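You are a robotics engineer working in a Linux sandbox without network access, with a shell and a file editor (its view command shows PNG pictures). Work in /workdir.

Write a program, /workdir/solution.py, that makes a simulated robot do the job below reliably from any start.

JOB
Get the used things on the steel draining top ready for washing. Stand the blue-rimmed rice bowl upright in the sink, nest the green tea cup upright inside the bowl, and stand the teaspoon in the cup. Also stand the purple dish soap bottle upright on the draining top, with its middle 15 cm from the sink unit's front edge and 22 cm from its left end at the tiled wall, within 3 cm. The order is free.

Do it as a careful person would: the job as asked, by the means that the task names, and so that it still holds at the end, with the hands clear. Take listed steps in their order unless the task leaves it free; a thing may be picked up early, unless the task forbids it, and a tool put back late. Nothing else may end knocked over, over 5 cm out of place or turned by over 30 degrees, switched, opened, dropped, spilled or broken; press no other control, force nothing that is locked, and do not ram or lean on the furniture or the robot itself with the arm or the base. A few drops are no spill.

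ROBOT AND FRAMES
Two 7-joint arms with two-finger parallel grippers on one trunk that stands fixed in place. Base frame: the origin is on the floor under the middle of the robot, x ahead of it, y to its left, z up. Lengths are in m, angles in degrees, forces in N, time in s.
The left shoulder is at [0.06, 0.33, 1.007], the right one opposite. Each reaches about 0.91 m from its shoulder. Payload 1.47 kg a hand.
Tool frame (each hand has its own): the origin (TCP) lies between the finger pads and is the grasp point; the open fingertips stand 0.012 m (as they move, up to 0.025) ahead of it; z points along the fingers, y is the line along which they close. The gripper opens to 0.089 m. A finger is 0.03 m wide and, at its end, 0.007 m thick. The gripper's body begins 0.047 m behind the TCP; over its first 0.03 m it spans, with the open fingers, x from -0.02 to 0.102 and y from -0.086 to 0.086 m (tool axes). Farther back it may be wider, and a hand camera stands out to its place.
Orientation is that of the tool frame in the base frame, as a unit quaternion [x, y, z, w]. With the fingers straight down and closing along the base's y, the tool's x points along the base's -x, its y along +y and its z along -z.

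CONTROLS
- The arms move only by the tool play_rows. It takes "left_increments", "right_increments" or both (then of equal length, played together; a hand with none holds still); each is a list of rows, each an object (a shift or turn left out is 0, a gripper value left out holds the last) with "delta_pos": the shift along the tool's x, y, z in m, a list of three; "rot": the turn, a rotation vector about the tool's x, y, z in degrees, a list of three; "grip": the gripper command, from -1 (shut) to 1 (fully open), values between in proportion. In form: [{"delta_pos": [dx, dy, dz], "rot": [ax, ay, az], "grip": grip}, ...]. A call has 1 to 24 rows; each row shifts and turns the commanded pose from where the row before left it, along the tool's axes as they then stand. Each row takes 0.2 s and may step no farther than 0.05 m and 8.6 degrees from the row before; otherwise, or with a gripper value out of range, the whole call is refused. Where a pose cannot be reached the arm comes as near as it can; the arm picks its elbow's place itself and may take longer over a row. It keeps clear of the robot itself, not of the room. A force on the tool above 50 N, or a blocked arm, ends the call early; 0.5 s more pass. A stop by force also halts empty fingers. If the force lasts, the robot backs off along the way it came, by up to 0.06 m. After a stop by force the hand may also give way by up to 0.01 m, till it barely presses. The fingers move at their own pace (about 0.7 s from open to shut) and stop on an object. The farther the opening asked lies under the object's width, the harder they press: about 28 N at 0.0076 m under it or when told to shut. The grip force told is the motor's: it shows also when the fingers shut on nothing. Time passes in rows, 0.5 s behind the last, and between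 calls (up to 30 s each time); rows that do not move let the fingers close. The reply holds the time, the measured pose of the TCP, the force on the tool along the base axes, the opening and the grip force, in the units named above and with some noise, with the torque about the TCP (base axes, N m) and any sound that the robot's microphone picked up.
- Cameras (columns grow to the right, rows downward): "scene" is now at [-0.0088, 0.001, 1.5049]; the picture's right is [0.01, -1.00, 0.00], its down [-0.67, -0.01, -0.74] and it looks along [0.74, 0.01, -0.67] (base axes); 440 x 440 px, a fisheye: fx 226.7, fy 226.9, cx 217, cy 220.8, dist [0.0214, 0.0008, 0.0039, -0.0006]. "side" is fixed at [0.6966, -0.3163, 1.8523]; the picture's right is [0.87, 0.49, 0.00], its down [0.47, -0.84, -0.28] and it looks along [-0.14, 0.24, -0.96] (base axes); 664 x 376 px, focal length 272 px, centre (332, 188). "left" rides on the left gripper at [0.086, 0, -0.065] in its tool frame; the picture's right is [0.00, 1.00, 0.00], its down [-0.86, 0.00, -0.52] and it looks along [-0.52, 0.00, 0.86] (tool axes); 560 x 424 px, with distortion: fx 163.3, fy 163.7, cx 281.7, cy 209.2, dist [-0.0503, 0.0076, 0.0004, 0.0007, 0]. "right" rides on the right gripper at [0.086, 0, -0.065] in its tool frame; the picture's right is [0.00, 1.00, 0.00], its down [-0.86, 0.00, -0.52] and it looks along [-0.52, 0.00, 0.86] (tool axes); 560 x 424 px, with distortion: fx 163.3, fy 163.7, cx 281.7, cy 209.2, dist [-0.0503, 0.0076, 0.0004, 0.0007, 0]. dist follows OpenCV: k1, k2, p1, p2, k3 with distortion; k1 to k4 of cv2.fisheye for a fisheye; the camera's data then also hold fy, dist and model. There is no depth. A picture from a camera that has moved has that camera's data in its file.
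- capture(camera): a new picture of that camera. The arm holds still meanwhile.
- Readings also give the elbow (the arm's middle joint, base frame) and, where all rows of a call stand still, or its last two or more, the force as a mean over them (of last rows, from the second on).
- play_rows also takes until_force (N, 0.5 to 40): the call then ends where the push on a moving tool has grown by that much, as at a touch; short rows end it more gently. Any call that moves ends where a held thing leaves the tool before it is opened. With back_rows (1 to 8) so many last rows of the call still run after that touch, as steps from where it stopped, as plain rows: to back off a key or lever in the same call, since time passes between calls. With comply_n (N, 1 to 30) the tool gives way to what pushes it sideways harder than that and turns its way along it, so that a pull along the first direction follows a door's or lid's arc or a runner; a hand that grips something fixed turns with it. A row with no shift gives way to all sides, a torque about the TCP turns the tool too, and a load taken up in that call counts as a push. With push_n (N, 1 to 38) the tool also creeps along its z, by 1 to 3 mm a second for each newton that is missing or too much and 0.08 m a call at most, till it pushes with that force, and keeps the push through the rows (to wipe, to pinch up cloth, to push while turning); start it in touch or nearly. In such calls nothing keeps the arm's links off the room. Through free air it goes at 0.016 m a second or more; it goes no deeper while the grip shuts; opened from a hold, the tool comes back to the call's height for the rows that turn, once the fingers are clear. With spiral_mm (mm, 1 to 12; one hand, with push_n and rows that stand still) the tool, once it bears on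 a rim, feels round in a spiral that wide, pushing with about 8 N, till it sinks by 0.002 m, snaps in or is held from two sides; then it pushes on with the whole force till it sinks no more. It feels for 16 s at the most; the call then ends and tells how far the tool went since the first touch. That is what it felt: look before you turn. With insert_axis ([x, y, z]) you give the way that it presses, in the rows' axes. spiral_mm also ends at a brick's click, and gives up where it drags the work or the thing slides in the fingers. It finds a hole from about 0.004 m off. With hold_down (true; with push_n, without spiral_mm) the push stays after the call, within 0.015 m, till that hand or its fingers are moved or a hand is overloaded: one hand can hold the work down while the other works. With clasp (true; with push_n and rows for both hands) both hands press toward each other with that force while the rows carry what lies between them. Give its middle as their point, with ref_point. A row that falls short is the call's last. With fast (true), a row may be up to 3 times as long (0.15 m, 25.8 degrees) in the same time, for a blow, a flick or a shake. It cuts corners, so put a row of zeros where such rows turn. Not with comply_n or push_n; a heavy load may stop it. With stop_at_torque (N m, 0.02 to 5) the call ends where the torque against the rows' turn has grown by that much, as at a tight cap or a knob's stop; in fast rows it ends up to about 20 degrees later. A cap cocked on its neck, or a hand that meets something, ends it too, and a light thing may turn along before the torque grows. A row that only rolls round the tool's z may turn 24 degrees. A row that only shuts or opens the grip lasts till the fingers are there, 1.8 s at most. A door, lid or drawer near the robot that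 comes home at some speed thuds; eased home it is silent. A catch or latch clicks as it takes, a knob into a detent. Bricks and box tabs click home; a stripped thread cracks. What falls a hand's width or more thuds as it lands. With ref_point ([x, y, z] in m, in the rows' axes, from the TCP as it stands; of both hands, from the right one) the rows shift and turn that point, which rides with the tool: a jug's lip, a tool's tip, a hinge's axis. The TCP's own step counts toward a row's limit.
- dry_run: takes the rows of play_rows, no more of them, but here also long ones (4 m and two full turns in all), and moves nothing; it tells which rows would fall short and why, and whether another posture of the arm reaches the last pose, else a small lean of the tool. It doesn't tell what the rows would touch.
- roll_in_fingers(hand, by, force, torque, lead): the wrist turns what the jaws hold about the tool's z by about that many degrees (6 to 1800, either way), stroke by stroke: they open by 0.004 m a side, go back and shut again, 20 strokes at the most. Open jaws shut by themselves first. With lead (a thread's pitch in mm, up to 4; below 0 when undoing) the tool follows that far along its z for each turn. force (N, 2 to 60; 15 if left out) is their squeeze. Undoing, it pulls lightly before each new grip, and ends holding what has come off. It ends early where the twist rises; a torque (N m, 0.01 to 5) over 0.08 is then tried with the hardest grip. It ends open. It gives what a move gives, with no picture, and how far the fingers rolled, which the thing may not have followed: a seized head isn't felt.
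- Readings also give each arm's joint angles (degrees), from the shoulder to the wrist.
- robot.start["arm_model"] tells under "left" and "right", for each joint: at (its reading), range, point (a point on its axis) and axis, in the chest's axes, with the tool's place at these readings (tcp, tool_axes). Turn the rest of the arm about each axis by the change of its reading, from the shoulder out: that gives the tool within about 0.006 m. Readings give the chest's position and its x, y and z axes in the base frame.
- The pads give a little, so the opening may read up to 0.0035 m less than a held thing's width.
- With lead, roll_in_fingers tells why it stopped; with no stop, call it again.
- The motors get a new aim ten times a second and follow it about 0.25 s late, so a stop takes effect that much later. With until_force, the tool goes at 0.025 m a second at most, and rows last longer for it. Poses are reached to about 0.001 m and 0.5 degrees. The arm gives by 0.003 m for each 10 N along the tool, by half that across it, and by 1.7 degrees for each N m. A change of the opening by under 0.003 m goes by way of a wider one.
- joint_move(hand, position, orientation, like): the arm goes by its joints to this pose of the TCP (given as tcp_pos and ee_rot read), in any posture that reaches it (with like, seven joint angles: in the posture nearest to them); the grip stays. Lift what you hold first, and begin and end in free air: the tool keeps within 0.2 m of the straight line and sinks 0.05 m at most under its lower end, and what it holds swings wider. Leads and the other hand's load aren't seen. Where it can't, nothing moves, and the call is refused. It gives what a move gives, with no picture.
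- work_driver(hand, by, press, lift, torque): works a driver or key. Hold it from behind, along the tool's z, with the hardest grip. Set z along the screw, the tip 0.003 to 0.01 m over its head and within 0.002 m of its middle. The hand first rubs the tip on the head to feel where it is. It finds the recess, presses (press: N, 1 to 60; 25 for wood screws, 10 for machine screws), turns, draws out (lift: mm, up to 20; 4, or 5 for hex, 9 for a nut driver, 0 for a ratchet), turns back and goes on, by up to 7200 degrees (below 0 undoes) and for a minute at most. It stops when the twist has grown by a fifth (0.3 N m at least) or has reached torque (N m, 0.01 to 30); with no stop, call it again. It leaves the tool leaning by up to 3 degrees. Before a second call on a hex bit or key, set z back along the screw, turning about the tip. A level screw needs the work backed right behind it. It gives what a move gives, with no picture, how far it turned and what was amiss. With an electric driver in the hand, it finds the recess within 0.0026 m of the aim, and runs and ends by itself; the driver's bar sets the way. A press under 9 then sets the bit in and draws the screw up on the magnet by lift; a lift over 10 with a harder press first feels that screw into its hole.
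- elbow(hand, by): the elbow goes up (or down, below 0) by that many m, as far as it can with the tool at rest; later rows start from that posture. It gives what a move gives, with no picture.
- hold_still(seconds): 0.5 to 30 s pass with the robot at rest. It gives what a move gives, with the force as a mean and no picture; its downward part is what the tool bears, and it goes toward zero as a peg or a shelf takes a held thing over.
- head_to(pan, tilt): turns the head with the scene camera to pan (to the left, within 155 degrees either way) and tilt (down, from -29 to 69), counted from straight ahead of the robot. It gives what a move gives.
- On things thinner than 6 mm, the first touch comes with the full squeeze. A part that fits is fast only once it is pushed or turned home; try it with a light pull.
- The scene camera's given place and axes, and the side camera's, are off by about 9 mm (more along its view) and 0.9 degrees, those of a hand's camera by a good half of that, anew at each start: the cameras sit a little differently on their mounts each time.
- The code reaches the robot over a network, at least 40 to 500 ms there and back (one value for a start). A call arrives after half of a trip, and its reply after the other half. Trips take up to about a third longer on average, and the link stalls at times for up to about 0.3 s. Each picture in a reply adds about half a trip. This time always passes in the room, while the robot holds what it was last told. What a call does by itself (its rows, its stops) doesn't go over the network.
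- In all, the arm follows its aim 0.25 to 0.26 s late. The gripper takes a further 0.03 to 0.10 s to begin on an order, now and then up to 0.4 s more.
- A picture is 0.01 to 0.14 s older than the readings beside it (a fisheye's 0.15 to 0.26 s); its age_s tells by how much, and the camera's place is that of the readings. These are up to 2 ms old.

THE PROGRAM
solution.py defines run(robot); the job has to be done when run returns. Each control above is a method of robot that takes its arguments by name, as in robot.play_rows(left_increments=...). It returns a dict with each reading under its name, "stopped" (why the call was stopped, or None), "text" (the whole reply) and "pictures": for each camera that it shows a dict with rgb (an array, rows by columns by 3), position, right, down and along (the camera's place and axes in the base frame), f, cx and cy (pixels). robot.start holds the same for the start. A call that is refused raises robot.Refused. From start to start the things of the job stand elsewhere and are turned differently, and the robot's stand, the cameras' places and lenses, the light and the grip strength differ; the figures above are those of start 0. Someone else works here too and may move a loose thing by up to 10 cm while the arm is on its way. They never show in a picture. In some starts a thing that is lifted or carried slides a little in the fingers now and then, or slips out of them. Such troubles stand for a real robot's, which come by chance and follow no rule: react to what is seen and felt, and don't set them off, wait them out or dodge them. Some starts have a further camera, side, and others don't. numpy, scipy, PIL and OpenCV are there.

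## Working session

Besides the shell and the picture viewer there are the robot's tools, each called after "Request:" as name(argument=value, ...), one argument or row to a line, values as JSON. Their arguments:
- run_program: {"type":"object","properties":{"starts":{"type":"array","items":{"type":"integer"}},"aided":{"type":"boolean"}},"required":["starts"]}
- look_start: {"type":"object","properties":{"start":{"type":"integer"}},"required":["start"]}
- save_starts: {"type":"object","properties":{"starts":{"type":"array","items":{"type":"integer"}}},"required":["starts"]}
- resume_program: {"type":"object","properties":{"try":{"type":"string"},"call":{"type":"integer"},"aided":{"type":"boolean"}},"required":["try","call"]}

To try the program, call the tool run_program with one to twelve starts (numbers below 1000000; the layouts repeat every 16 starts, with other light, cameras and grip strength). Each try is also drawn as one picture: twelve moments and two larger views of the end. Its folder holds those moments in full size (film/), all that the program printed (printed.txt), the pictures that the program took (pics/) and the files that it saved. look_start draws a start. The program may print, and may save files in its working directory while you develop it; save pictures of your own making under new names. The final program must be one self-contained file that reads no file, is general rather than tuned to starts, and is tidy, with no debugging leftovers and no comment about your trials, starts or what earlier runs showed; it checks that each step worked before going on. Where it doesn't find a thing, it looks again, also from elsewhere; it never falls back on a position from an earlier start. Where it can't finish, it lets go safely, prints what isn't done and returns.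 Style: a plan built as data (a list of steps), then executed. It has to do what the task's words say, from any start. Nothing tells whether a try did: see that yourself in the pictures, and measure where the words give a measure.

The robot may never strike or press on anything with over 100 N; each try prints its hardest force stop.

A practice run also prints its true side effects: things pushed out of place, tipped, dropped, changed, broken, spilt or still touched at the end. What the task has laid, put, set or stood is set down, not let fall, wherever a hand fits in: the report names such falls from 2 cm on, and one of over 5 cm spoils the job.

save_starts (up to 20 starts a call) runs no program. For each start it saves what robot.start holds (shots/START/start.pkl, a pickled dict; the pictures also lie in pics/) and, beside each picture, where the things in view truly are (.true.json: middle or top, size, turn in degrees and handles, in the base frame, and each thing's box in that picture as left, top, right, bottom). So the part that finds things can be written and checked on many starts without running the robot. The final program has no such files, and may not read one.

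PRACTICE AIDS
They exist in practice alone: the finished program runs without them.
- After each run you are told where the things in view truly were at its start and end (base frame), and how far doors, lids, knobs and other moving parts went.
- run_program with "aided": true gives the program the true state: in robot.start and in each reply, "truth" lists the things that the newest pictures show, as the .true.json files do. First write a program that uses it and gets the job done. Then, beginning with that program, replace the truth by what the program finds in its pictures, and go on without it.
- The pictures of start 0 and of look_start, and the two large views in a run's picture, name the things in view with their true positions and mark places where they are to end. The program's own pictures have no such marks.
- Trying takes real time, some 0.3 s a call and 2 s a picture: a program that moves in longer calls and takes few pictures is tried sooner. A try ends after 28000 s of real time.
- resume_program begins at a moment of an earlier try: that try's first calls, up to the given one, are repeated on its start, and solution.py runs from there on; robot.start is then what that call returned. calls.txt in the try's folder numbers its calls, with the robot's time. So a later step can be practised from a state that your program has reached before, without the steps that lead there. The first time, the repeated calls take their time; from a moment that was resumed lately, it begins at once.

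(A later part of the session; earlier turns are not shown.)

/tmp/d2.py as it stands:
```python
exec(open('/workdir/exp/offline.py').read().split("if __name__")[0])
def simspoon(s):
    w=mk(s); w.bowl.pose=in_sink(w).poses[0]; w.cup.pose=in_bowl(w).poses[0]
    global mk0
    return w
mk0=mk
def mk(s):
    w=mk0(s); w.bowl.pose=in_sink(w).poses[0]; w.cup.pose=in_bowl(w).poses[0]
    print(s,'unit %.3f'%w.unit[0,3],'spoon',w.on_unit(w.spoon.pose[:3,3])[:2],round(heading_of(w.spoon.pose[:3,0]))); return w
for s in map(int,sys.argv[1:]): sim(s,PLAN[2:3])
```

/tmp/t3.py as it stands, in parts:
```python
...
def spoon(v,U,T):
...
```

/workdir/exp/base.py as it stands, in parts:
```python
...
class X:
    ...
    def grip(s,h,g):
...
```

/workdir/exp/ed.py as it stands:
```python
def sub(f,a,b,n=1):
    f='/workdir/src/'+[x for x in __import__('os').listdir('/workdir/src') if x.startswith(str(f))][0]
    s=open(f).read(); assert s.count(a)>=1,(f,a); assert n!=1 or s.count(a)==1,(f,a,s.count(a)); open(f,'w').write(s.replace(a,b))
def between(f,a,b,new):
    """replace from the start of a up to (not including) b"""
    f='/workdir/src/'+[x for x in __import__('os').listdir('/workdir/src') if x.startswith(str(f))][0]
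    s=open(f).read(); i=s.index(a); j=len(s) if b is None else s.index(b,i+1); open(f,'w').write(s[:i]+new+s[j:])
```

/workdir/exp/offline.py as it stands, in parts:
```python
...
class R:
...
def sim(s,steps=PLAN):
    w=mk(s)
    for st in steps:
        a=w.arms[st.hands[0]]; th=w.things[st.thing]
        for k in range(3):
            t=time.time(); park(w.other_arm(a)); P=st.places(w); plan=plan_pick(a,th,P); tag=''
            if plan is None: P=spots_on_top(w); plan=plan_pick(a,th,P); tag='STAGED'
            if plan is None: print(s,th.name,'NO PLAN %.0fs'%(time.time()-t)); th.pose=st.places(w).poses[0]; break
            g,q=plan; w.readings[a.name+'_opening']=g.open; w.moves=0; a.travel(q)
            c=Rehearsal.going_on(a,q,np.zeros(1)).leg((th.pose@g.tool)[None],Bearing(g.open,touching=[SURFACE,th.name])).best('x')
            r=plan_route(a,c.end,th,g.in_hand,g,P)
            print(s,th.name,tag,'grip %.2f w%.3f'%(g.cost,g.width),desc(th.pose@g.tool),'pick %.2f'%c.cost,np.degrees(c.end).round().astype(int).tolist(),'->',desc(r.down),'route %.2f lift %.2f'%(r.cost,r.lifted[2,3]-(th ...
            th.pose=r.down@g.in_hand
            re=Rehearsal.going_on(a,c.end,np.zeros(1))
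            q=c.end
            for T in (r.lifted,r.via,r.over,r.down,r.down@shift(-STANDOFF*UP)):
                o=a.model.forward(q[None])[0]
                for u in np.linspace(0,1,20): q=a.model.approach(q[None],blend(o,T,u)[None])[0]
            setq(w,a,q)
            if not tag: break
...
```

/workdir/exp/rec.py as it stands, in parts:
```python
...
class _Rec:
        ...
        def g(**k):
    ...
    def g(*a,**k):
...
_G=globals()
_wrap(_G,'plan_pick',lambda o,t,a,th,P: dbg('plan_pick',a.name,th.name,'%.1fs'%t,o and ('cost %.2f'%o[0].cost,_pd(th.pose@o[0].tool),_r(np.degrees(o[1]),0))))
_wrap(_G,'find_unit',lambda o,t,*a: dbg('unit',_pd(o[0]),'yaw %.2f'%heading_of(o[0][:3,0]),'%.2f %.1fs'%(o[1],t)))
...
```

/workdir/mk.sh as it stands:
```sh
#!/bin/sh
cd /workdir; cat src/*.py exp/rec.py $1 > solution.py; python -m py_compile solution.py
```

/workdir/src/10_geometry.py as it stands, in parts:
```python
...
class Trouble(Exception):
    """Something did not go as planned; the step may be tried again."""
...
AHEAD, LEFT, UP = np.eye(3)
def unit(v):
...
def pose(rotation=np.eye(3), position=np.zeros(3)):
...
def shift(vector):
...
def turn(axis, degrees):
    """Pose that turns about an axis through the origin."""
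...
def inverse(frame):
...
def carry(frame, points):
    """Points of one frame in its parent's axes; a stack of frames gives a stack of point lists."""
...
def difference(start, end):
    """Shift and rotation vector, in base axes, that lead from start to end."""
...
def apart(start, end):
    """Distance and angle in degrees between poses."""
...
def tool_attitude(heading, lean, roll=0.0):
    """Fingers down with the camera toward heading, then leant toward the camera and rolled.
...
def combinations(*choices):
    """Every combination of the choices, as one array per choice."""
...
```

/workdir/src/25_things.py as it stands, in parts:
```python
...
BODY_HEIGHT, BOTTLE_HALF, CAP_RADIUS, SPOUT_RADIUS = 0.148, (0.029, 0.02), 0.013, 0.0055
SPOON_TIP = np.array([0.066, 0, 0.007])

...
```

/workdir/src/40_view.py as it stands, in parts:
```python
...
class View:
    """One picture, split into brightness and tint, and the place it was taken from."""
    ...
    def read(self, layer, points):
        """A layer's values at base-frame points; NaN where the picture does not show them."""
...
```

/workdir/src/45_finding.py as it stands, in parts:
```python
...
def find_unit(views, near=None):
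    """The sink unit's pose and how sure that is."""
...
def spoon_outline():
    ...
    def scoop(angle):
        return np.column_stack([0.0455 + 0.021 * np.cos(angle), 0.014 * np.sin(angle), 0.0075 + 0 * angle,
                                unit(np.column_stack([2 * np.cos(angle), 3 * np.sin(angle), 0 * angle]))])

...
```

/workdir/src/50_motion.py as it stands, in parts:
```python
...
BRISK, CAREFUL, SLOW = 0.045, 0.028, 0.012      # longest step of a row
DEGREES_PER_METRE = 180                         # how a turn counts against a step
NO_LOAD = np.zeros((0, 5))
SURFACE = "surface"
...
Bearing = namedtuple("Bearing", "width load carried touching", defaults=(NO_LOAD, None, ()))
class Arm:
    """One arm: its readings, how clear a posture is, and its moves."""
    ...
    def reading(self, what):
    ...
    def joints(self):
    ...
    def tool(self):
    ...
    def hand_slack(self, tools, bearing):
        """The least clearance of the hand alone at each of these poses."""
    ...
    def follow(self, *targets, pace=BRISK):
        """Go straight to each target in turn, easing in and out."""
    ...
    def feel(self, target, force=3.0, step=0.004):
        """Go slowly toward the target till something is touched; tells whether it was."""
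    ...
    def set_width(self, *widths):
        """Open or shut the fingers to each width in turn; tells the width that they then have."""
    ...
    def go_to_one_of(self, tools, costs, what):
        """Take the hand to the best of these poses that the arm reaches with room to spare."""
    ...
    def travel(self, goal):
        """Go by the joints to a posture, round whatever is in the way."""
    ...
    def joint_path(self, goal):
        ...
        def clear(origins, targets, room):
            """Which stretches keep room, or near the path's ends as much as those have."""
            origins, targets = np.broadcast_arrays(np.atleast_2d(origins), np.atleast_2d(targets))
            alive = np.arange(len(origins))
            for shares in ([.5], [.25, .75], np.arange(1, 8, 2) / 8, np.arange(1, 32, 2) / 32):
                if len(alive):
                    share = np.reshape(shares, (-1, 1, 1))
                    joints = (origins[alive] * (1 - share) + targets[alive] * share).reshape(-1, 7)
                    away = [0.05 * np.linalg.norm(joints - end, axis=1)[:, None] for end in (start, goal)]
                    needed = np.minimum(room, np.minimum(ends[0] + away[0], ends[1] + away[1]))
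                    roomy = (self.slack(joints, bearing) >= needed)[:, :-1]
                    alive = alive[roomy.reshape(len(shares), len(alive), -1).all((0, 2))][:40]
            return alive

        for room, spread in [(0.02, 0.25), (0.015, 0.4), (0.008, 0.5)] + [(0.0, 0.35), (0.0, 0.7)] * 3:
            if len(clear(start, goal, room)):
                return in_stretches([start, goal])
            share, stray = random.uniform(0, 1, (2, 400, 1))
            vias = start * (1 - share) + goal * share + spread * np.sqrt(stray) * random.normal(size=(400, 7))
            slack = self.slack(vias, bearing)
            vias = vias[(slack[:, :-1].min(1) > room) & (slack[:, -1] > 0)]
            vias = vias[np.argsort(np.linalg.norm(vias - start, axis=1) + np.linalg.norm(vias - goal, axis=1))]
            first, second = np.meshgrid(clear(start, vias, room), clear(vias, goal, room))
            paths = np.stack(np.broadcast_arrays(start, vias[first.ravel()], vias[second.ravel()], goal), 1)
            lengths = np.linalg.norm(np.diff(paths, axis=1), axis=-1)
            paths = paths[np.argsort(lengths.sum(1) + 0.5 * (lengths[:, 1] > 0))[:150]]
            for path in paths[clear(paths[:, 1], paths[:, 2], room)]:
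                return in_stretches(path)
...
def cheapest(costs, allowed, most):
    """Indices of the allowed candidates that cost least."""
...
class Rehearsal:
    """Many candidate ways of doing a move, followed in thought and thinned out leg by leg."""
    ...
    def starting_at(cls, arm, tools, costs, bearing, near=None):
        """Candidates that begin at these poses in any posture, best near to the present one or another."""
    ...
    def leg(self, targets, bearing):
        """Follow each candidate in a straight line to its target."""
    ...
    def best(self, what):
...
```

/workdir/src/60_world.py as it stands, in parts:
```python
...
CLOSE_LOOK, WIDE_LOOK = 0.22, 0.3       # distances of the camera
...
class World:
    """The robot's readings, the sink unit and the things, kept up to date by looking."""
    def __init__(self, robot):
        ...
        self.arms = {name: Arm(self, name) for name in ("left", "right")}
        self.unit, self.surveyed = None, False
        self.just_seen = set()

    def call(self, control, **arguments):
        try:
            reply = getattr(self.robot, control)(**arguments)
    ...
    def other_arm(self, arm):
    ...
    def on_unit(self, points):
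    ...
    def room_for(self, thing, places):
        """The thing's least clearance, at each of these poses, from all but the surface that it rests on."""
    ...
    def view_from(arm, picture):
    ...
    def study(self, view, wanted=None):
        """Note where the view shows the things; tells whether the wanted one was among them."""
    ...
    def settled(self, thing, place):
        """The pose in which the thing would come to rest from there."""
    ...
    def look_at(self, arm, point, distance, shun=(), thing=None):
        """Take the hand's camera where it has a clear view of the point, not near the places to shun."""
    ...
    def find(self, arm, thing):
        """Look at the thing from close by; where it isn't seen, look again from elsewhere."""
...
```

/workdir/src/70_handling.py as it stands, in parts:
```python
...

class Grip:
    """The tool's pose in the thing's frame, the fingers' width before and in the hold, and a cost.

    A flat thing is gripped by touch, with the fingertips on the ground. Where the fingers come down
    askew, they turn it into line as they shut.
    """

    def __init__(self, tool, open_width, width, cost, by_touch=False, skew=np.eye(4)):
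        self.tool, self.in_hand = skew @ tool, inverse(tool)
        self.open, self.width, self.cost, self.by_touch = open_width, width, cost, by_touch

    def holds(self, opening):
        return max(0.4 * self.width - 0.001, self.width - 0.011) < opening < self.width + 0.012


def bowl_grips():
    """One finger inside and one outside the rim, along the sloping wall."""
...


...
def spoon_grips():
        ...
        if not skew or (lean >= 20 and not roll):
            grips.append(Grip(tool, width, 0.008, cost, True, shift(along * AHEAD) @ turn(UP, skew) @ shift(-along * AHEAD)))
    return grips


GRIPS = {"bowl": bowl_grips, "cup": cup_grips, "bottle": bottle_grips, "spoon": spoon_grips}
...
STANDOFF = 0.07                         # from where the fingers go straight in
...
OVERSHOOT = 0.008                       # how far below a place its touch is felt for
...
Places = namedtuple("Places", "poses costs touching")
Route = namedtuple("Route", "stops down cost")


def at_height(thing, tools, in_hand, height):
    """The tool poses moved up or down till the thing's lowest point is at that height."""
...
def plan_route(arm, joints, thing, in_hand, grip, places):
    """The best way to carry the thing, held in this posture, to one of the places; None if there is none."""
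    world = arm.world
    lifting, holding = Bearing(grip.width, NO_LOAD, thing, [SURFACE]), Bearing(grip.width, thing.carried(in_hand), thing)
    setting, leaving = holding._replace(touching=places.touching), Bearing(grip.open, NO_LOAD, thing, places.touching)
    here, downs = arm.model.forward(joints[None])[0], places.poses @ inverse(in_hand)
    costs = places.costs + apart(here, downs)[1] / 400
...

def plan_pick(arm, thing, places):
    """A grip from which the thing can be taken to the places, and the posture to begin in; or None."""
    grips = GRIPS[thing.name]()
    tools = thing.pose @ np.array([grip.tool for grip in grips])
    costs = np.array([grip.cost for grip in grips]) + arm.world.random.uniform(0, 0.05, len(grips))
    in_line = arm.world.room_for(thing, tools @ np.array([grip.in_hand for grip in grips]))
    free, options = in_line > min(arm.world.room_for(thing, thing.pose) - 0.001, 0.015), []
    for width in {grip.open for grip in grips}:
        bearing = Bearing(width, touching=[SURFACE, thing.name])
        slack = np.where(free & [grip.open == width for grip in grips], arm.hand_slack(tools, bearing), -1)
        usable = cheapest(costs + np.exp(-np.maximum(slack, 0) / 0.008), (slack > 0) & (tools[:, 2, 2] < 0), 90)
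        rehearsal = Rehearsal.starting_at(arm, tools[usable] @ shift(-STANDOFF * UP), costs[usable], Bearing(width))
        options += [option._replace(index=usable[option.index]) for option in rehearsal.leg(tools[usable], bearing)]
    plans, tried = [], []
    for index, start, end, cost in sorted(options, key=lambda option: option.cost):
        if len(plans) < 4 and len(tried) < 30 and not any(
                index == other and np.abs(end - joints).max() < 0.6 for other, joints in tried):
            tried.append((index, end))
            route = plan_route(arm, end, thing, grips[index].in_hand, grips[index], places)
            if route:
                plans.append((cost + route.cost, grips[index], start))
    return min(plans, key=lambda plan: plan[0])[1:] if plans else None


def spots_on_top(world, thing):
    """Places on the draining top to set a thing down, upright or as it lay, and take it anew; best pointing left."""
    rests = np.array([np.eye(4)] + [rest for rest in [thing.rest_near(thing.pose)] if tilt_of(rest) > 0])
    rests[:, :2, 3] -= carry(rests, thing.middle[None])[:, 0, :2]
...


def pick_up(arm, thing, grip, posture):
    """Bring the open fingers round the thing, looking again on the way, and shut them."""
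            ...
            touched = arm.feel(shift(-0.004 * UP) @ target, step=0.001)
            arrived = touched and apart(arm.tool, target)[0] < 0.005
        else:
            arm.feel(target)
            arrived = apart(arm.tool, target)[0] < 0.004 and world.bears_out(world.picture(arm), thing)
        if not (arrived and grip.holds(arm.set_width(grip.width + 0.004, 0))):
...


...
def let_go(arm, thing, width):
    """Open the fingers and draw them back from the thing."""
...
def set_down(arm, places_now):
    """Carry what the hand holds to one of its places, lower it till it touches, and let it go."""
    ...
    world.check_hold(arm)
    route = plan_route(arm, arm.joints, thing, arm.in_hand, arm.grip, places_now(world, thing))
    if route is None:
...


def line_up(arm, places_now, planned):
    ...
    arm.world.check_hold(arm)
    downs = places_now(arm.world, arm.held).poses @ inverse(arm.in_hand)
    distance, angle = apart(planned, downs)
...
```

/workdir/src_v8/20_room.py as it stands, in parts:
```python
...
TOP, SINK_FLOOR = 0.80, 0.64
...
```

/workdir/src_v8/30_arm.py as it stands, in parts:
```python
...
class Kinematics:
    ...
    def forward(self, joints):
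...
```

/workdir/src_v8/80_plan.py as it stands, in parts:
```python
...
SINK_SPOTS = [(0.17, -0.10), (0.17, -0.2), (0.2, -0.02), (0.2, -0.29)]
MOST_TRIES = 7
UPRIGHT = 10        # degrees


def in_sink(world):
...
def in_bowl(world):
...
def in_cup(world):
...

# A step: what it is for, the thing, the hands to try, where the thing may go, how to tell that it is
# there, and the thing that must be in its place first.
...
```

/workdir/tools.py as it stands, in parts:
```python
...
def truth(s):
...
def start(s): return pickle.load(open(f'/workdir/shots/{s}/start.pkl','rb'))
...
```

```bash
cd /workdir && python - <<'E'
exec(open('/workdir/exp/ed.py').read())
sub(70,'''arm.grip, places_now(world, thing))''','''arm.grip, places_now())''')
sub(70,'''places_now(arm.world, arm.held).poses''','''places_now().poses''')
E
cat > /tmp/u.py <<'E'
exec(open('/workdir/exp/offline.py').read().split("if __name__")[0])
out=[]
for s in range(32):
    w=World(R(s)); P=w.readings['pictures']
    V=[w.view_from(a,P[a.name]) for a in w.arms.values()]+[View(P['scene'])]
    U,sc=find_unit(V); e=U[:3,3]-[truth(s)['sink bowl']['top'][0]-.245,0,0]
    f=[round(float(find_unit([v])[1]),2) for v in V[2:]]
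    for v in V: v.warmth=v.warmth[::-1].copy(); v.brightness=v.brightness[::-1].copy()
    out.append((s,round(float(sc),2),round(1000*np.linalg.norm(e)),f[0],round(float(find_unit(V)[1]),2)))
print(out)
E
python /tmp/u.py; grep -h " unit " runs/00[78]*/dbg.txt
```

```text
[(0, 0.46, 4, 0.65, 0.13), (1, 0.57, 6, 0.58, 0.12), (2, 0.49, 3, 0.54, 0.13), (3, 0.54, 8, 0.65, 0.09), (4, 0.46, 9, 0.6, 0.13), (5, 0.44, 4, 0.64, 0.13), (6, 0.41, 15, 0.63, 0.11), (7, 0.38, 9, 0.57, 0.13), (8, 0.57, 2, 0.55, 0.11), (9, 0.54, 5, 0.72, 0.09), (10, 0.48, 8, 0.58, 0.09), (11, 0.4, 11, 0.66, 0.09), (12, 0.51, 10, 0.51, 0.09), (13, 0.63, 2, 0.71, 0.15), (14, 0.51, 1, 0.65, 0.13), (15, 0.5, 5, 0.65, 0.12), (16, 0.44, 4, 0.35, 0.1), (17, 0.36, 9, 0.6, 0.11), (18, 0.62, 8, 0.65, 0.12), (19, 0.48, 4, 0.65, 0.09), (20, 0.48, 5, 0.64, 0.09), (21, 0.48, 8, 0.62, 0.16), (22, 0.55, 10, 0.63, 0.12), (23, 0.45, 4, 0.48, 0.11), (24, 0.54, 9, 0.56, 0.15), (25, 0.46, 7, 0.65, 0.13), (26, 0.51, 7, 0.56, 0.07), (27, 0.43, 1, 0.55, 0.15), (28, 0.55, 8, 0.64, 0.11), (29, 0.56, 5, 0.67, 0.11), (30, 0.51, 7, 0.66, 0.1), (31, 0.48, 3, 0.65, 0.13)]
[  0    0.0] unit [0.3508, -0.0022, 0.0] h0 t0 yaw -0.50 0.58 0.3s
[ 16   32.9] unit [0.3388, -0.0006, 0.0] h0 t0 yaw 0.20 0.50 0.1s
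[  0    0.0] unit [0.3421, -0.0029, 0.0] h1 t0 yaw 1.10 0.46 0.4s
[ 14   22.8] unit [0.3443, -0.0021, 0.0] h0 t0 yaw 0.20 0.43 0.2s
[  0    0.0] unit [0.393, 0.0022, 0.0] h0 t0 yaw 0.20 0.49 0.4s
[ 13   21.2] unit [0.3945, 0.0008, 0.0] h0 t0 yaw 0.00 0.45 0.2s
[  0    0.0] unit [0.2458, 0.0075, 0.0] h-1 t0 yaw -1.20 0.54 0.4s
[ 13   18.2] unit [0.2419, -0.0015, 0.0] h0 t0 yaw -0.00 0.51 0.1s
[  0    0.0] unit [0.3011, 0.0061, 0.0] h-1 t0 yaw -1.50 0.46 0.3s
[ 13   20.9] unit [0.2919, -0.0012, 0.0] h0 t0 yaw -0.20 0.52 0.2s
```

```bash
cd /workdir && python - <<'E'
exec(open('/workdir/exp/ed.py').read())
sub(80,'''MOST_TRIES = 7
UPRIGHT = 10        # degrees
''','''HEAD_TURNS = [(0, 45), (0, 60), (20, 45), (-20, 45)]
UNIT_SEEN = 0.25    # score of a sink unit that is really there
UPRIGHT = 10        # degrees
MOST_TRIES = 8
ROUNDS = 2          # the last round checks that every step still holds
''')
between(80,'# A step: what it is for',None,'''# A step: what it is for, the thing, where that may go, how to tell that it is there, and the thing that
# must be in its place first.
Step = namedtuple("Step", "aim thing places is_done after", defaults=(None,))
PLAN = [
    Step("stand the bowl in the sink", "bowl", in_sink, bowl_stands_in_sink),
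    Step("nest the cup in the bowl", "cup", in_bowl, cup_stands_in_bowl, after="bowl"),
    Step("stand the spoon in the cup", "spoon", in_cup, spoon_stands_in_cup, after="cup"),
    Step("stand the soap on the draining top", "bottle", on_soap_spot, soap_stands_on_spot),
]


# ---------------------------------------------------------------- carrying the plan out

def persist(action, subject):
    """Try an action a few times; tells whether it went through."""
    for _ in range(4):
        try:
            action(subject)
            return True
        except Trouble as trouble:
            print(f"{action.__name__}: {trouble}")
    return False


def park(arm):
    """Take the hand up and back, out of the way."""
    side = 1 if arm.name == "left" else -1
    x, y, z, heading = combinations((0.2, 0.26), (0.24, 0.3), (1.16, 1.24), range(0, 360, 30))
    spots = np.column_stack([x, side * y, z])
    if np.linalg.norm(spots - arm.tool[:3, 3], axis=1).min() > 0.02:
        arm.go_to_one_of(shift(spots) @ tool_attitude(heading, 0), 3 * (x - y - z), "the resting place")


def first_views(world):
    """Views that show the sink unit before any arm moves; the head turns till there are some."""
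    pictures, head_turns = world.robot.start["pictures"], list(HEAD_TURNS)
    views = [View(pictures[arm.name], arm) for arm in world.arms.values()] + [View(pictures["scene"])]
    while True:
        world.unit, score = find_unit(views)
        if score > UNIT_SEEN:
            return views
        if not head_turns:
            raise Trouble("the sink unit is nowhere to be seen")
        pan, tilt = head_turns.pop(0)
        world.call("head_to", pan=pan, tilt=tilt)
        views = [View(world.call("capture", camera="scene")["pictures"]["scene"])]


def survey(world):
    """Find the sink unit and the things: roughly from where the cameras are, then from close by."""
    left, right = world.arms.values()
    views = first_views(world)
    close = [world.look_at(right, carry(world.unit, (0.22, -0.25, 0.78)), WIDE_LOOK)]
    park(right)
    for spot in ((0.22, -0.03, 0.78), (0.18, 0.3, TOP)):
        close.append(world.look_at(left, carry(world.unit, spot), WIDE_LOOK))
    world.unit, _ = find_unit(close + close + views, world.unit)
    world.surveyed = True
    for view in close[::-1] + [view for view in views if view.arm]:
        world.study(view)
    world.just_seen.clear()


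def arms_for(world, thing, attempt):
    """Both arms, first the one on the thing's side; they take turns to search for a thing that is lost."""
    on_right = attempt % 2 if thing.pose is None else world.on_unit(thing.centre)[1] < -0.22
    return list(world.arms.values())[::-1 if on_right else 1]


def take(world, step, thing):
    """Pick the thing up so that it can go to its place or, failing that, to a spot where it is easier to take."""
    for arm in arms_for(world, thing, 0):
        park(world.other_arm(arm))
        plan = plan_pick(arm, thing, step.places(world)) or plan_pick(arm, thing, spots_on_top(world, thing))
        if plan:
            pick_up(arm, thing, *plan)
            return arm
    raise Trouble(f"no clear way to take the {thing.name}")


def deliver(arm, step):
    """Set the held thing on its place or, where no way leads there, on the top to take it anew."""
    try:
        set_down(arm, lambda: step.places(arm.world))
    except NoRoute:
        set_down(arm, lambda: spots_on_top(arm.world, arm.held))


def holder(world):
    """The arm that holds a thing, or None. Fingers that have lost theirs are first taken away from it."""
    for arm in world.arms.values():
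        thing = arm.held
        if thing and arm.grip.holds(arm.reading("opening")):
            return arm
        if thing:
            let_go(arm, thing, arm.grip.open)
            thing.pose = world.settled(thing, thing.pose)
    return None


def free_hands(world):
    """Let go safely of what is still held: on a free spot of the top, or else on what lies below it."""
    arm = holder(world)
    if arm is None:
        return
    try:
        set_down(arm, lambda: spots_on_top(world, arm.held))
    except NoRoute:
        if not arm.feel(at_height(arm.held, arm.aim, arm.in_hand, SINK_FLOOR - OVERSHOOT)):
            raise
        let_go(arm, arm.held, arm.grip.open)


def carry_out(world, step):
    """Do one step, trying again after trouble; tells whether it is seen to be done."""
    thing = world.things[step.thing]
    for attempt in range(MOST_TRIES + 1):
        try:
            arm = holder(world)
            if arm is None:
                arm, other = arms_for(world, thing, attempt)
                if thing not in world.just_seen:
                    park(other)
                    world.find(arm, thing)
                if step.is_done(world):
                    return True
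                if attempt == MOST_TRIES:
                    break
                arm = take(world, step, thing)
            deliver(arm, step)
        except Trouble as trouble:
            print(f"{step.aim}: {trouble}")
    return False


def work_through(world):
    """Carry out the steps that can be; tells the things that are then in their places."""
    placed = []
    for step in PLAN:
        if step.after in [None] + placed and carry_out(world, step):
            placed.append(step.thing)
        elif not persist(free_hands, world):
            break
    return placed


def run(robot):
    world, placed = World(robot), []
    if persist(survey, world):
        for _ in range(ROUNDS):
            placed = [] if holder(world) else work_through(world)
        for arm in world.arms.values():
            persist(park, arm)
    for step in PLAN:
        print(f"{'Done' if step.thing in placed else 'Not done'}: {step.aim}")
''')
sub(60,'''        self.unit, self.surveyed = None, False
        self.just_seen = set()
''','''        self.unit, self.surveyed = None, False
        self.just_seen = set()
        for arm in self.arms.values():
            self.view_from(arm, robot.start["pictures"][arm.name])
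''')
E
grep -n "opening" src/40_view.py src/60_world.py | head
```

```text
src/40_view.py:27:            self.tool, self.opening = self.given @ inverse(CAMERA_MOUNT), arm.reading("opening")
src/40_view.py:28:            self.hide(carry(self.tool, hand_shape(self.opening)))
src/40_view.py:94:def hand_shape(opening):
src/40_view.py:96:    side, depth = finger_pivot(opening)
src/40_view.py:97:    pad = opening / 2
src/60_world.py:83:        if arm.reading("opening") > OPEN - 0.003 and len(arm.empty_views) < 3:
src/60_world.py:189:        if not arm.grip.holds(arm.reading("opening")):
```

```bash
cd /workdir && python - <<'E'
exec(open('/workdir/exp/ed.py').read())
between(80,'def work_through',None,'''def work_through(world):
    """Carry out the steps that can be; tells the things that are then in their places."""
    placed = []
    for step in PLAN:
        if step.after in [None] + placed and persist(free_hands, world) and carry_out(world, step):
            placed.append(step.thing)
    return placed


def run(robot):
    world, placed = World(robot), []
    if persist(survey, world):
        for _ in range(ROUNDS):
            placed = work_through(world)
        persist(free_hands, world)
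        for arm in world.arms.values():
            persist(park, arm)
    for step in PLAN:
        print(f"{'Done' if step.thing in placed else 'Not done'}: {step.aim}")
''')
s=open('exp/offline.py').read()
s=s.replace("a=w.arms[st.hands[0]]; th=w.things[st.thing]","th=w.things[st.thing]").replace("t=time.time(); park(","t=time.time(); a=arms_for(w,th,0)[0]; park(").replace("spots_on_top(w)","spots_on_top(w,th)").replace("(r.lifted,r.via,r.over,r.down,","(*r.stops,r.down,").replace("r.lifted[2,3]","r.stops[1][2,3]")
s=s.replace("'grip %.2f w%.3f'%(g.cost,g.width)","'grip %.2f w%.3f skew %d'%(g.cost,g.width,apart(g.tool,inverse(g.in_hand))[1])")
open('exp/offline.py','w').write(s)
E
cat > /tmp/d5.py <<'E'
exec(open('/workdir/exp/offline.py').read().split("if __name__")[0])
mk0=mk
def mk(s):
    w=mk0(s); w.bowl.pose=in_sink(w).poses[0]; w.cup.pose=in_bowl(w).poses[0]; w.spoon.pose=in_cup(w).poses[2]
    w.bottle.pose=w.settled(w.bottle,w.unit@shift([x,y,.66])@turn(UP,h)@w.bottle.rests[r]@shift(-.09*UP)); print('LYING',x,y,h,r); return w
for s,x,y,h,r in ((3,.336,-.26,156,1),(2,.33,-.33,0,1),(0,.15,-.3,90,1),(1,.3,-.3,270,2)): sim(s,PLAN[3:])
E
(python /tmp/d2.py 0 3 13 15 4 > /tmp/o1.txt 2>&1 &); timeout 550 python /tmp/d5.py > /tmp/o2.txt 2>&1; sleep 20; cat /tmp/o1.txt /tmp/o2.txt | cut -c1-200
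```

```text
0 unit 0.345 spoon [0.063 0.428] -140
0 spoon STAGED grip 1.60 w0.008 skew 0 h-142 tilt 21 pick 0.63 [-66, -14, 55, 157, -16, 17, -137] -> h  87 tilt 21 route 1.98 lift 0.02 jm 3 8s
0 spoon  grip 0.08 w0.008 skew 0 h  89 tilt 20 pick 0.00 [6, 14, 17, 125, -28, 54, 132] -> h  80 tilt 48 route 1.47 lift 0.09 jm 1 8s
3 unit 0.245 spoon [0.175 0.449] 178
3 spoon STAGED grip 2.55 w0.008 skew 45 h  42 tilt 45 pick 0.32 [-95, -43, 105, 146, 146, 1, -80] -> h -60 tilt 45 route 2.40 lift 0.02 jm 3 7s
3 spoon  grip 0.08 w0.008 skew 0 h 119 tilt 20 pick 0.00 [20, 14, 1, 122, -15, 60, 150] -> h  59 tilt 48 route 1.43 lift 0.02 jm 3 7s
13 unit 0.295 spoon [0.101 0.427] 139
13 spoon  grip 0.08 w0.008 skew 0 h 139 tilt 30 pick 0.06 [15, 11, -16, 129, -18, 65, 149] -> h  80 tilt 38 route 1.69 lift 0.02 jm 3 13s
LYING 0.336 -0.26 156 1
3 bottle NO PLAN 9s
LYING 0.33 -0.33 0 1
2 bottle NO PLAN 4s
LYING 0.15 -0.3 90 1
0 bottle  grip 0.10 w0.058 skew 0 h   0 tilt 14 pick 0.05 [8, 42, -5, 109, 6, 44, -1] -> h  29 tilt 74 route 2.01 lift 0.25 jm 2 12s
LYING 0.3 -0.3 270 2
1 bottle  grip 0.20 w0.040 skew 0 h  89 tilt  0 pick 0.12 [28, 55, -33, 96, 42, 43, -116] -> h-160 tilt 89 route 3.55 lift 0.25 jm 3 9s
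```

```bash
cd /workdir && python - <<'E'
exec(open('/workdir/exp/ed.py').read())
between(70,'class Grip:','def bowl_grips','''class Grip:
    """The tool's pose in the thing's frame, the fingers' width before and in the hold, and a cost.

    A flat thing is gripped by touch, with the fingertips on the ground. The fingers may come down
    askew and slide along the ground to where they shut, turning the thing into line.
    """

    def __init__(self, tool, open_width, width, cost, by_touch=False, askew=np.eye(4), turned=np.eye(4)):
        self.tool, self.shut, self.in_hand = askew @ tool, turned @ tool, inverse(tool)
        self.open, self.width, self.cost, self.by_touch = open_width, width, cost, by_touch

    def holds(self, opening):
        return max(0.4 * self.width - 0.001, self.width - 0.011) < opening < self.width + 0.012


''')
sub(70,'''            grips.append(Grip(tool, width, 0.008, cost, True, shift(along * AHEAD) @ turn(UP, skew) @ shift(-along * AHEAD)))
''','''            askew, turned = (shift(x * AHEAD) @ turn(UP, skew) @ shift(-x * AHEAD) for x in (along, SCOOP_MIDDLE))
            grips.append(Grip(tool, width, 0.008, cost, True, askew, turned))
''')
sub(25,'''SPOON_TIP = np.array([0.066, 0, 0.007])''','''SPOON_TIP, SCOOP_MIDDLE = np.array([0.066, 0, 0.007]), 0.0455''')
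sub(45,'''[0.0455 + 0.021''','''[SCOOP_MIDDLE + 0.021''')
between(70,'def plan_pick','def spots_on_top','''def plan_pick(arm, thing, places):
    """The best way to grip the thing so that it can be taken to the places; None if there is none."""
    world, grips = arm.world, GRIPS[thing.name]()
    tools, shut = (thing.pose @ np.array(poses) for poses in zip(*[(grip.tool, grip.shut) for grip in grips]))
    costs = np.array([grip.cost for grip in grips]) + world.random.uniform(0, 0.05, len(grips))
    room = world.room_for(thing, shut @ np.array([grip.in_hand for grip in grips]))
    free = (room > min(world.room_for(thing, thing.pose) - 0.001, 0.012)) & (tools[:, 2, 2] < 0)
    options = []
    for width in {grip.open for grip in grips}:
        bearing = Bearing(width, touching=[SURFACE, thing.name])
        slack = np.where(free & [grip.open == width for grip in grips], arm.hand_slack(tools, bearing), -1)
        usable = cheapest(costs + np.exp(-np.maximum(slack, 0) / 0.008), slack > 0, 90)
        rehearsal = Rehearsal.starting_at(arm, tools[usable] @ shift(-STANDOFF * UP), costs[usable], Bearing(width))
        rehearsal.leg(tools[usable], bearing).leg(shut[usable], bearing._replace(carried=thing))
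        options += [option._replace(index=usable[option.index]) for option in rehearsal]
    picks, tried = [], []
    for index, start, end, cost in sorted(options, key=lambda option: option.cost):
        if len(picks) < 4 and len(tried) < 30 and not any(
                index == other and np.abs(end - joints).max() < 0.6 for other, joints in tried):
            tried.append((index, end))
            route = plan_route(arm, end, thing, grips[index].in_hand, grips[index], places)
            if route:
                picks.append(Pick(grips[index], start, cost + route.cost))
    return min(picks, key=lambda pick: pick.cost, default=None)


''')
sub(70,'''Route = namedtuple("Route", "stops down cost")''','''Route = namedtuple("Route", "stops down cost")
Pick = namedtuple("Pick", "grip posture cost")''')
sub(70,'''def pick_up(arm, thing, grip, posture):''','''def pick_up(arm, thing, pick):''')
sub(70,'''    world = arm.world
    arm.set_width(grip.open)
    arm.travel(posture)
''','''    world, grip = arm.world, pick.grip
    arm.set_width(grip.open)
    arm.travel(pick.posture)
''')
sub(70,'''            arrived = touched and apart(arm.tool, target)[0] < 0.005
''','''            arrived = touched and apart(arm.tool, target)[0] < 0.005
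            if arrived:
                arm.follow(shift(difference(target, thing.pose @ grip.shut)[0]) @ arm.aim, pace=SLOW)
''')
sub(80,'''        plan = plan_pick(arm, thing, step.places(world)) or plan_pick(arm, thing, spots_on_top(world, thing))
        if plan:
            pick_up(arm, thing, *plan)
''','''        pick = plan_pick(arm, thing, step.places(world)) or plan_pick(arm, thing, spots_on_top(world, thing))
        if pick:
            pick_up(arm, thing, pick)
''')
s=open('exp/offline.py').read()
s=s.replace("g,q=plan;","g,q,_=plan;").replace("Bearing(g.open,touching=[SURFACE,th.name])).best('x')","Bearing(g.open,touching=[SURFACE,th.name])).leg((th.pose@g.shut)[None],Bearing(g.open,NO_LOAD,th,[SURFACE])).best('x')").replace("'pick %.2f'%c.cost","'all %.2f'%plan.cost")
open('exp/offline.py','w').write(s)
s=open('exp/rec.py').read()
s=s.replace("('cost %.2f'%o[0].cost,","('grip %.2f all %.2f sweep %.3f'%(o[0].cost,o.cost,apart(o[0].tool,o[0].shut)[0]),")
open('exp/rec.py','w').write(s)
E
(python /tmp/d2.py 0 3 13 15 4 1 2 5 > /tmp/o1.txt 2>&1 &); timeout 550 python /tmp/d2.py 6 7 8 9 10 11 12 14 > /tmp/o2.txt 2>&1; sleep 25; cat /tmp/o1.txt /tmp/o2.txt | cut -c1-200
```

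```text
0 unit 0.345 spoon [0.063 0.428] -140
0 spoon STAGED grip 1.60 w0.008 skew 0 h-142 tilt 21 all 5.43 [-66, -14, 55, 157, -16, 17, -137] -> h  87 tilt 21 route 1.98 lift 0.02 jm 2 11s
0 spoon  grip 0.08 w0.008 skew 0 h  89 tilt 20 all 1.87 [6, 14, 17, 125, -28, 54, 132] -> h  80 tilt 48 route 1.47 lift 0.09 jm 1 8s
3 unit 0.245 spoon [0.175 0.449] 178
3 spoon  grip 1.98 w0.008 skew 45 h 133 tilt 45 all 4.49 [9, 20, -2, 120, -27, 78, 154] -> h  59 tilt 23 route 1.54 lift 0.02 jm 2 11s
13 unit 0.295 spoon [0.101 0.427] 139
13 spoon  grip 0.08 w0.008 skew 0 h 139 tilt 30 all 2.19 [28, 12, -29, 129, -16, 64, 147] -> h  80 tilt 38 route 1.64 lift 0.02 jm 3 11s
15 unit 0.295 spoon [0.235 0.435] 157
15 spoon  grip 0.78 w0.008 skew 0 h 159 tilt 21 all 3.24 [12, 28, -18, 104, -8, 64, 157] -> h  63 tilt 48 route 1.74 lift 0.09 jm 3 8s
4 unit 0.295 spoon [0.299 0.261] -179
4 spoon STAGED grip 0.90 w0.008 skew 0 h-179 tilt 19 all 3.31 [-102, -68, 96, 118, 86, 59, 140] -> h  89 tilt 19 route 1.29 lift 0.02 jm 3 15s
4 spoon  grip 0.08 w0.008 skew 0 h  89 tilt 20 all 1.83 [0, 7, 24, 134, -27, 52, 134] -> h  59 tilt 48 route 1.45 lift 0.09 jm 1 11s
1 unit 0.345 spoon [0.232 0.265] 99
Traceback (most recent call last):
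  File "/tmp/d2.py", line 10, in <module>
    for s in map(int,sys.argv[1:]): sim(s,PLAN[2:3])
                                    ~~~^^^^^^^^^^^^^
  File "<string>", line 26, in sim
  File "/workdir/src/50_motion.py", line 135, in travel
    stretches = self.joint_path(goal)
  File "/workdir/src/50_motion.py", line 191, in joint_path
    raise Trouble(f"no clear way for the {self.name} arm")
Trouble: no clear way for the left arm
6 unit 0.345 spoon [0.093 0.298] 19
6 spoon  grip 0.37 w0.008 skew 0 h  19 tilt 12 all 2.71 [-13, -11, 20, 158, -5, 21, 31] -> h  80 tilt 56 route 1.68 lift 0.02 jm 4 9s
7 unit 0.345 spoon [0.182 0.381] -90
7 spoon STAGED grip 0.75 w0.008 skew 0 h -89 tilt 20 all 2.96 [35, 16, -41, 128, -15, 39, -82] -> h  59 tilt 19 route 1.50 lift 0.02 jm 4 14s
7 spoon  grip 0.08 w0.008 skew 0 h  59 tilt 30 all 1.81 [9, 7, 18, 136, -48, 46, 123] -> h  59 tilt 38 route 1.42 lift 0.02 jm 1 8s
8 unit 0.345 spoon [0.096 0.387] 132
8 spoon  grip 0.08 w0.008 skew 0 h 132 tilt 30 all 2.24 [33, 18, -29, 121, -13, 65, 144] -> h  80 tilt 38 route 1.54 lift 0.09 jm 5 17s
9 unit 0.345 spoon [0.119 0.391] -17
9 spoon  grip 0.92 w0.008 skew 0 h -18 tilt 13 all 3.43 [-43, -10, 37, 157, 15, 18, -38] -> h  77 tilt 56 route 1.84 lift 0.02 jm 2 9s
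10 unit 0.345 spoon [0.295 0.372] -88
10 spoon STAGED grip 0.75 w0.008 skew 0 h -88 tilt 20 all 3.64 [11, 32, -15, 100, -16, 50, -80] -> h  89 tilt 19 route 1.40 lift 0.02 jm 4 13s
10 spoon  grip 0.08 w0.008 skew 0 h  89 tilt 20 all 1.82 [33, 23, -15, 112, -16, 53, 120] -> h  80 tilt 48 route 1.44 lift 0.02 jm 1 10s
11 unit 0.345 spoon [0.19  0.395] -98
11 spoon STAGED grip 0.90 w0.008 skew 0 h -98 tilt 20 all 3.24 [37, 17, -42, 128, -14, 35, -91] -> h  59 tilt 19 route 1.58 lift 0.02 jm 4 13s
11 spoon  grip 0.08 w0.008 skew 0 h  59 tilt 30 all 1.81 [6, 7, 21, 136, -48, 46, 124] -> h  59 tilt 38 route 1.43 lift 0.02 jm 1 14s
12 unit 0.295 spoon [0.198 0.321] -17
12 spoon  grip 0.08 w0.008 skew 0 h -17 tilt 20 all 2.57 [-38, -6, 42, 155, 41, 13, -51] -> h  59 tilt 48 route 1.77 lift 0.02 jm 3 16s
14 unit 0.345 spoon [0.228 0.405] -68
14 spoon STAGED grip 0.90 w0.008 skew 0 h -68 tilt 20 all 2.76 [14, 24, -20, 112, -14, 53, -64] -> h  89 tilt 19 route 1.29 lift 0.02 jm 3 17s
14 spoon  grip 0.08 w0.008 skew 0 h  89 tilt 30 all 1.78 [13, 27, 12, 106, -36, 66, 135] -> h  80 tilt 38 route 1.43 lift 0.09 jm 1 7s
```

```bash
cd /workdir && cat > /tmp/d6.py <<'E'
exec(open('/tmp/d2.py').read().split("for s in map")[0])
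jp=Arm.joint_path
def j2(a,goal):
    try: return jp(a,goal)
    except Trouble:
        b=a.bearing; s=a.slack(np.array([a.joints,goal]),b)
        print('FAIL',np.degrees(a.joints).round(),np.degrees(goal).round(),s.min(1),s.argmin(1),a.model.forward(np.array([a.joints,goal]))[:,:3,3])
        q=np.linspace(a.joints,goal,12); s=a.slack(q,b); print(s.min(1),s.argmin(1))
        for k in range(4):
            t=time.time()
            try: print(len(jp(a,goal)),time.time()-t)
            except Trouble: print('again',time.time()-t)
        raise
Arm.joint_path=j2
sim(1,PLAN[2:3])
E
python /tmp/d6.py 2>&1 | head -12
```

```text
1 unit 0.345 spoon [0.232 0.265] 99
FAIL [  19.  -24.   -8.  112.   -3.   92. -168.] [ 19.  24.   1.  97. -19.  70. 127.] [-0.0296  0.0599] [18 41] [[0.4044 0.2787 1.1384]
 [0.5853 0.2123 0.8943]]
[-0.0296 -0.0162 -0.0131  0.0017  0.0162  0.0244  0.0325  0.0405  0.0483  0.056   0.0607  0.0599] [18 14 14 14  5  5  5  5  5  5  7 41]
again 3.327545166015625
again 2.9116997718811035
again 4.335154294967651
again 3.901012659072876
Traceback (most recent call last):
  File "/tmp/d6.py", line 15, in <module>
    sim(1,PLAN[2:3])
    ~~~^^^^^^^^^^^^^
```

```bash
cd /workdir && python - <<'E'
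exec(open('/workdir/exp/ed.py').read())
sub(50,'''away = [0.05 * np.linalg.norm(joints - end, axis=1)[:, None] for end in (start, goal)]''','''away = [0.06 * np.linalg.norm((joints - end) * LEVERAGE, axis=1)[:, None] for end in (start, goal)]''')
sub(50,'''            share, stray = random.uniform(0, 1, (2, 400, 1))
            vias = start * (1 - share) + goal * share + spread * np.sqrt(stray) * random.normal(size=(400, 7))
''','''            share, roll, stray = random.uniform(0, 1, (3, 400, 1))
            share = np.hstack([share] * 6 + [roll])
            vias = start * (1 - share) + goal * share + spread * np.sqrt(stray) * random.normal(size=(400, 7))
''')
sub(50,'''NO_LOAD = np.zeros((0, 5))''','''LEVERAGE = [1, 1, 1, 1, 0.5, 0.5, 0.15]         # how far each joint moves the arm, roughly
NO_LOAD = np.zeros((0, 5))''')
E
cat > /tmp/d7.py <<'E'
exec(open('/workdir/exp/offline.py').read().split("if __name__")[0])
for s in map(int,sys.argv[1:]):
    w=mk(s); w.surveyed=False
    for t in w.things.values(): t.pose=None
    w.picture=lambda a:None
    l,r=w.arms.values(); t=time.time()
    s0=[round(float(a.slack(a.joints[None],a.bearing)[:,:-1].min()),3) for a in (l,r)]
    try:
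        w.look_at(r,carry(w.unit,(0.22,-0.25,0.78)),WIDE_LOOK); park(r)
        for spot in ((0.22,-0.03,0.78),(0.18,0.3,TOP)): w.look_at(l,carry(w.unit,spot),WIDE_LOOK)
        print(s,s0,w.moves,round(time.time()-t),end=' | ',flush=True)
    except Trouble as e: print(s,s0,'TROUBLE',e)
E
(python /tmp/d7.py $(seq 0 15) > /tmp/o1.txt 2>&1; python /tmp/d6.py >> /tmp/o1.txt 2>&1 ) & python /tmp/d7.py $(seq 16 31) > /tmp/o2.txt 2>&1; wait; cat /tmp/o1.txt /tmp/o2.txt | cut -c1-900
```

```text
0 [-0.032, 0.01] 9 2 | 1 [-0.05, 0.018] 8 2 | 2 [-0.028, 0.001] 7 2 | 3 [-0.006, 0.056] 5 1 | 4 [-0.059, 0.062] 6 1 | 5 [-0.025, -0.01] 8 2 | 6 [-0.03, 0.028] 6 1 | 7 [-0.035, 0.049] 7 1 | 8 [-0.021, 0.002] 8 1 | 9 [-0.022, 0.005] 8 2 | 10 [0.017, 0.055] 7 1 | 11 [-0.023, 0.063] 7 1 | 12 [-0.062, 0.061] 6 2 | 13 [-0.085, 0.038] 8 2 | 14 [-0.025, 0.015] 8 1 | 15 [-0.076, 0.059] 7 1 | 1 unit 0.345 spoon [0.232 0.265] 99
FAIL [  19.  -24.   -8.  112.   -3.   92. -168.] [ 25.  31.  -1.  88. -25.  79. 132.] [-0.0296  0.0493] [18 18] [[0.4044 0.2787 1.1384]
 [0.5879 0.1964 0.8897]]
[-0.0296 -0.0195 -0.0166 -0.0025  0.0137  0.0275  0.0416  0.0503  0.0517  0.0548  0.0664  0.0493] [18 14 14 14 13 12 11 11  7  7  7 18]
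3 1.290525197982788
4 5.194005489349365
again 5.100320339202881
5 1.2466614246368408
Traceback (most recent call last):
  File "/tmp/d6.py", line 15, in <module>
    sim(1,PLAN[2:3])
    ~~~^^^^^^^^^^^^^
  File "<string>", line 26, in sim
  File "/workdir/src/50_motion.py", line 136, in travel
    stretches = self.joint_path(goal)
  File "/tmp/d6.py", line 4, in j2
    try: return jp(a,goal)
                ~~^^^^^^^^
  File "/workdir/src/50_motion.py", line 193, in joint_path
    raise Trouble(f"no clear way for the {self.name} arm")
Trouble: no clear way for the left arm
16 [-0.02, -0.017] 8 2 | 17 [-0.027, 0.018] 6 2 | 18 [-0.036, 0.012] 7 3 | 19 [-0.064, 0.066] 5 2 | 20 [-0.017, 0.066] 6 2 | 21 [-0.025, 0.01] 8 2 | 22 [-0.031, -0.033] 7 1 | 23 [-0.017, 0.051] 7 1 | 24 [-0.026, 0.02] 7 2 | 25 [-0.07, 0.024] 7 2 | 26 [-0.009, 0.062] 7 1 | 27 [-0.045, 0.004] 7 1 | 28 [-0.051, 0.016] 8 2 | 29 [-0.07, 0.022] 9 2 | 30 [-0.028, 0.001] 9 1 | 31 [-0.033, 0.015] 7 2 | 
```

```bash
cd /workdir && ./mk.sh && python -m pyflakes solution.py 2>/dev/null | head
```

```text
(no output)
```

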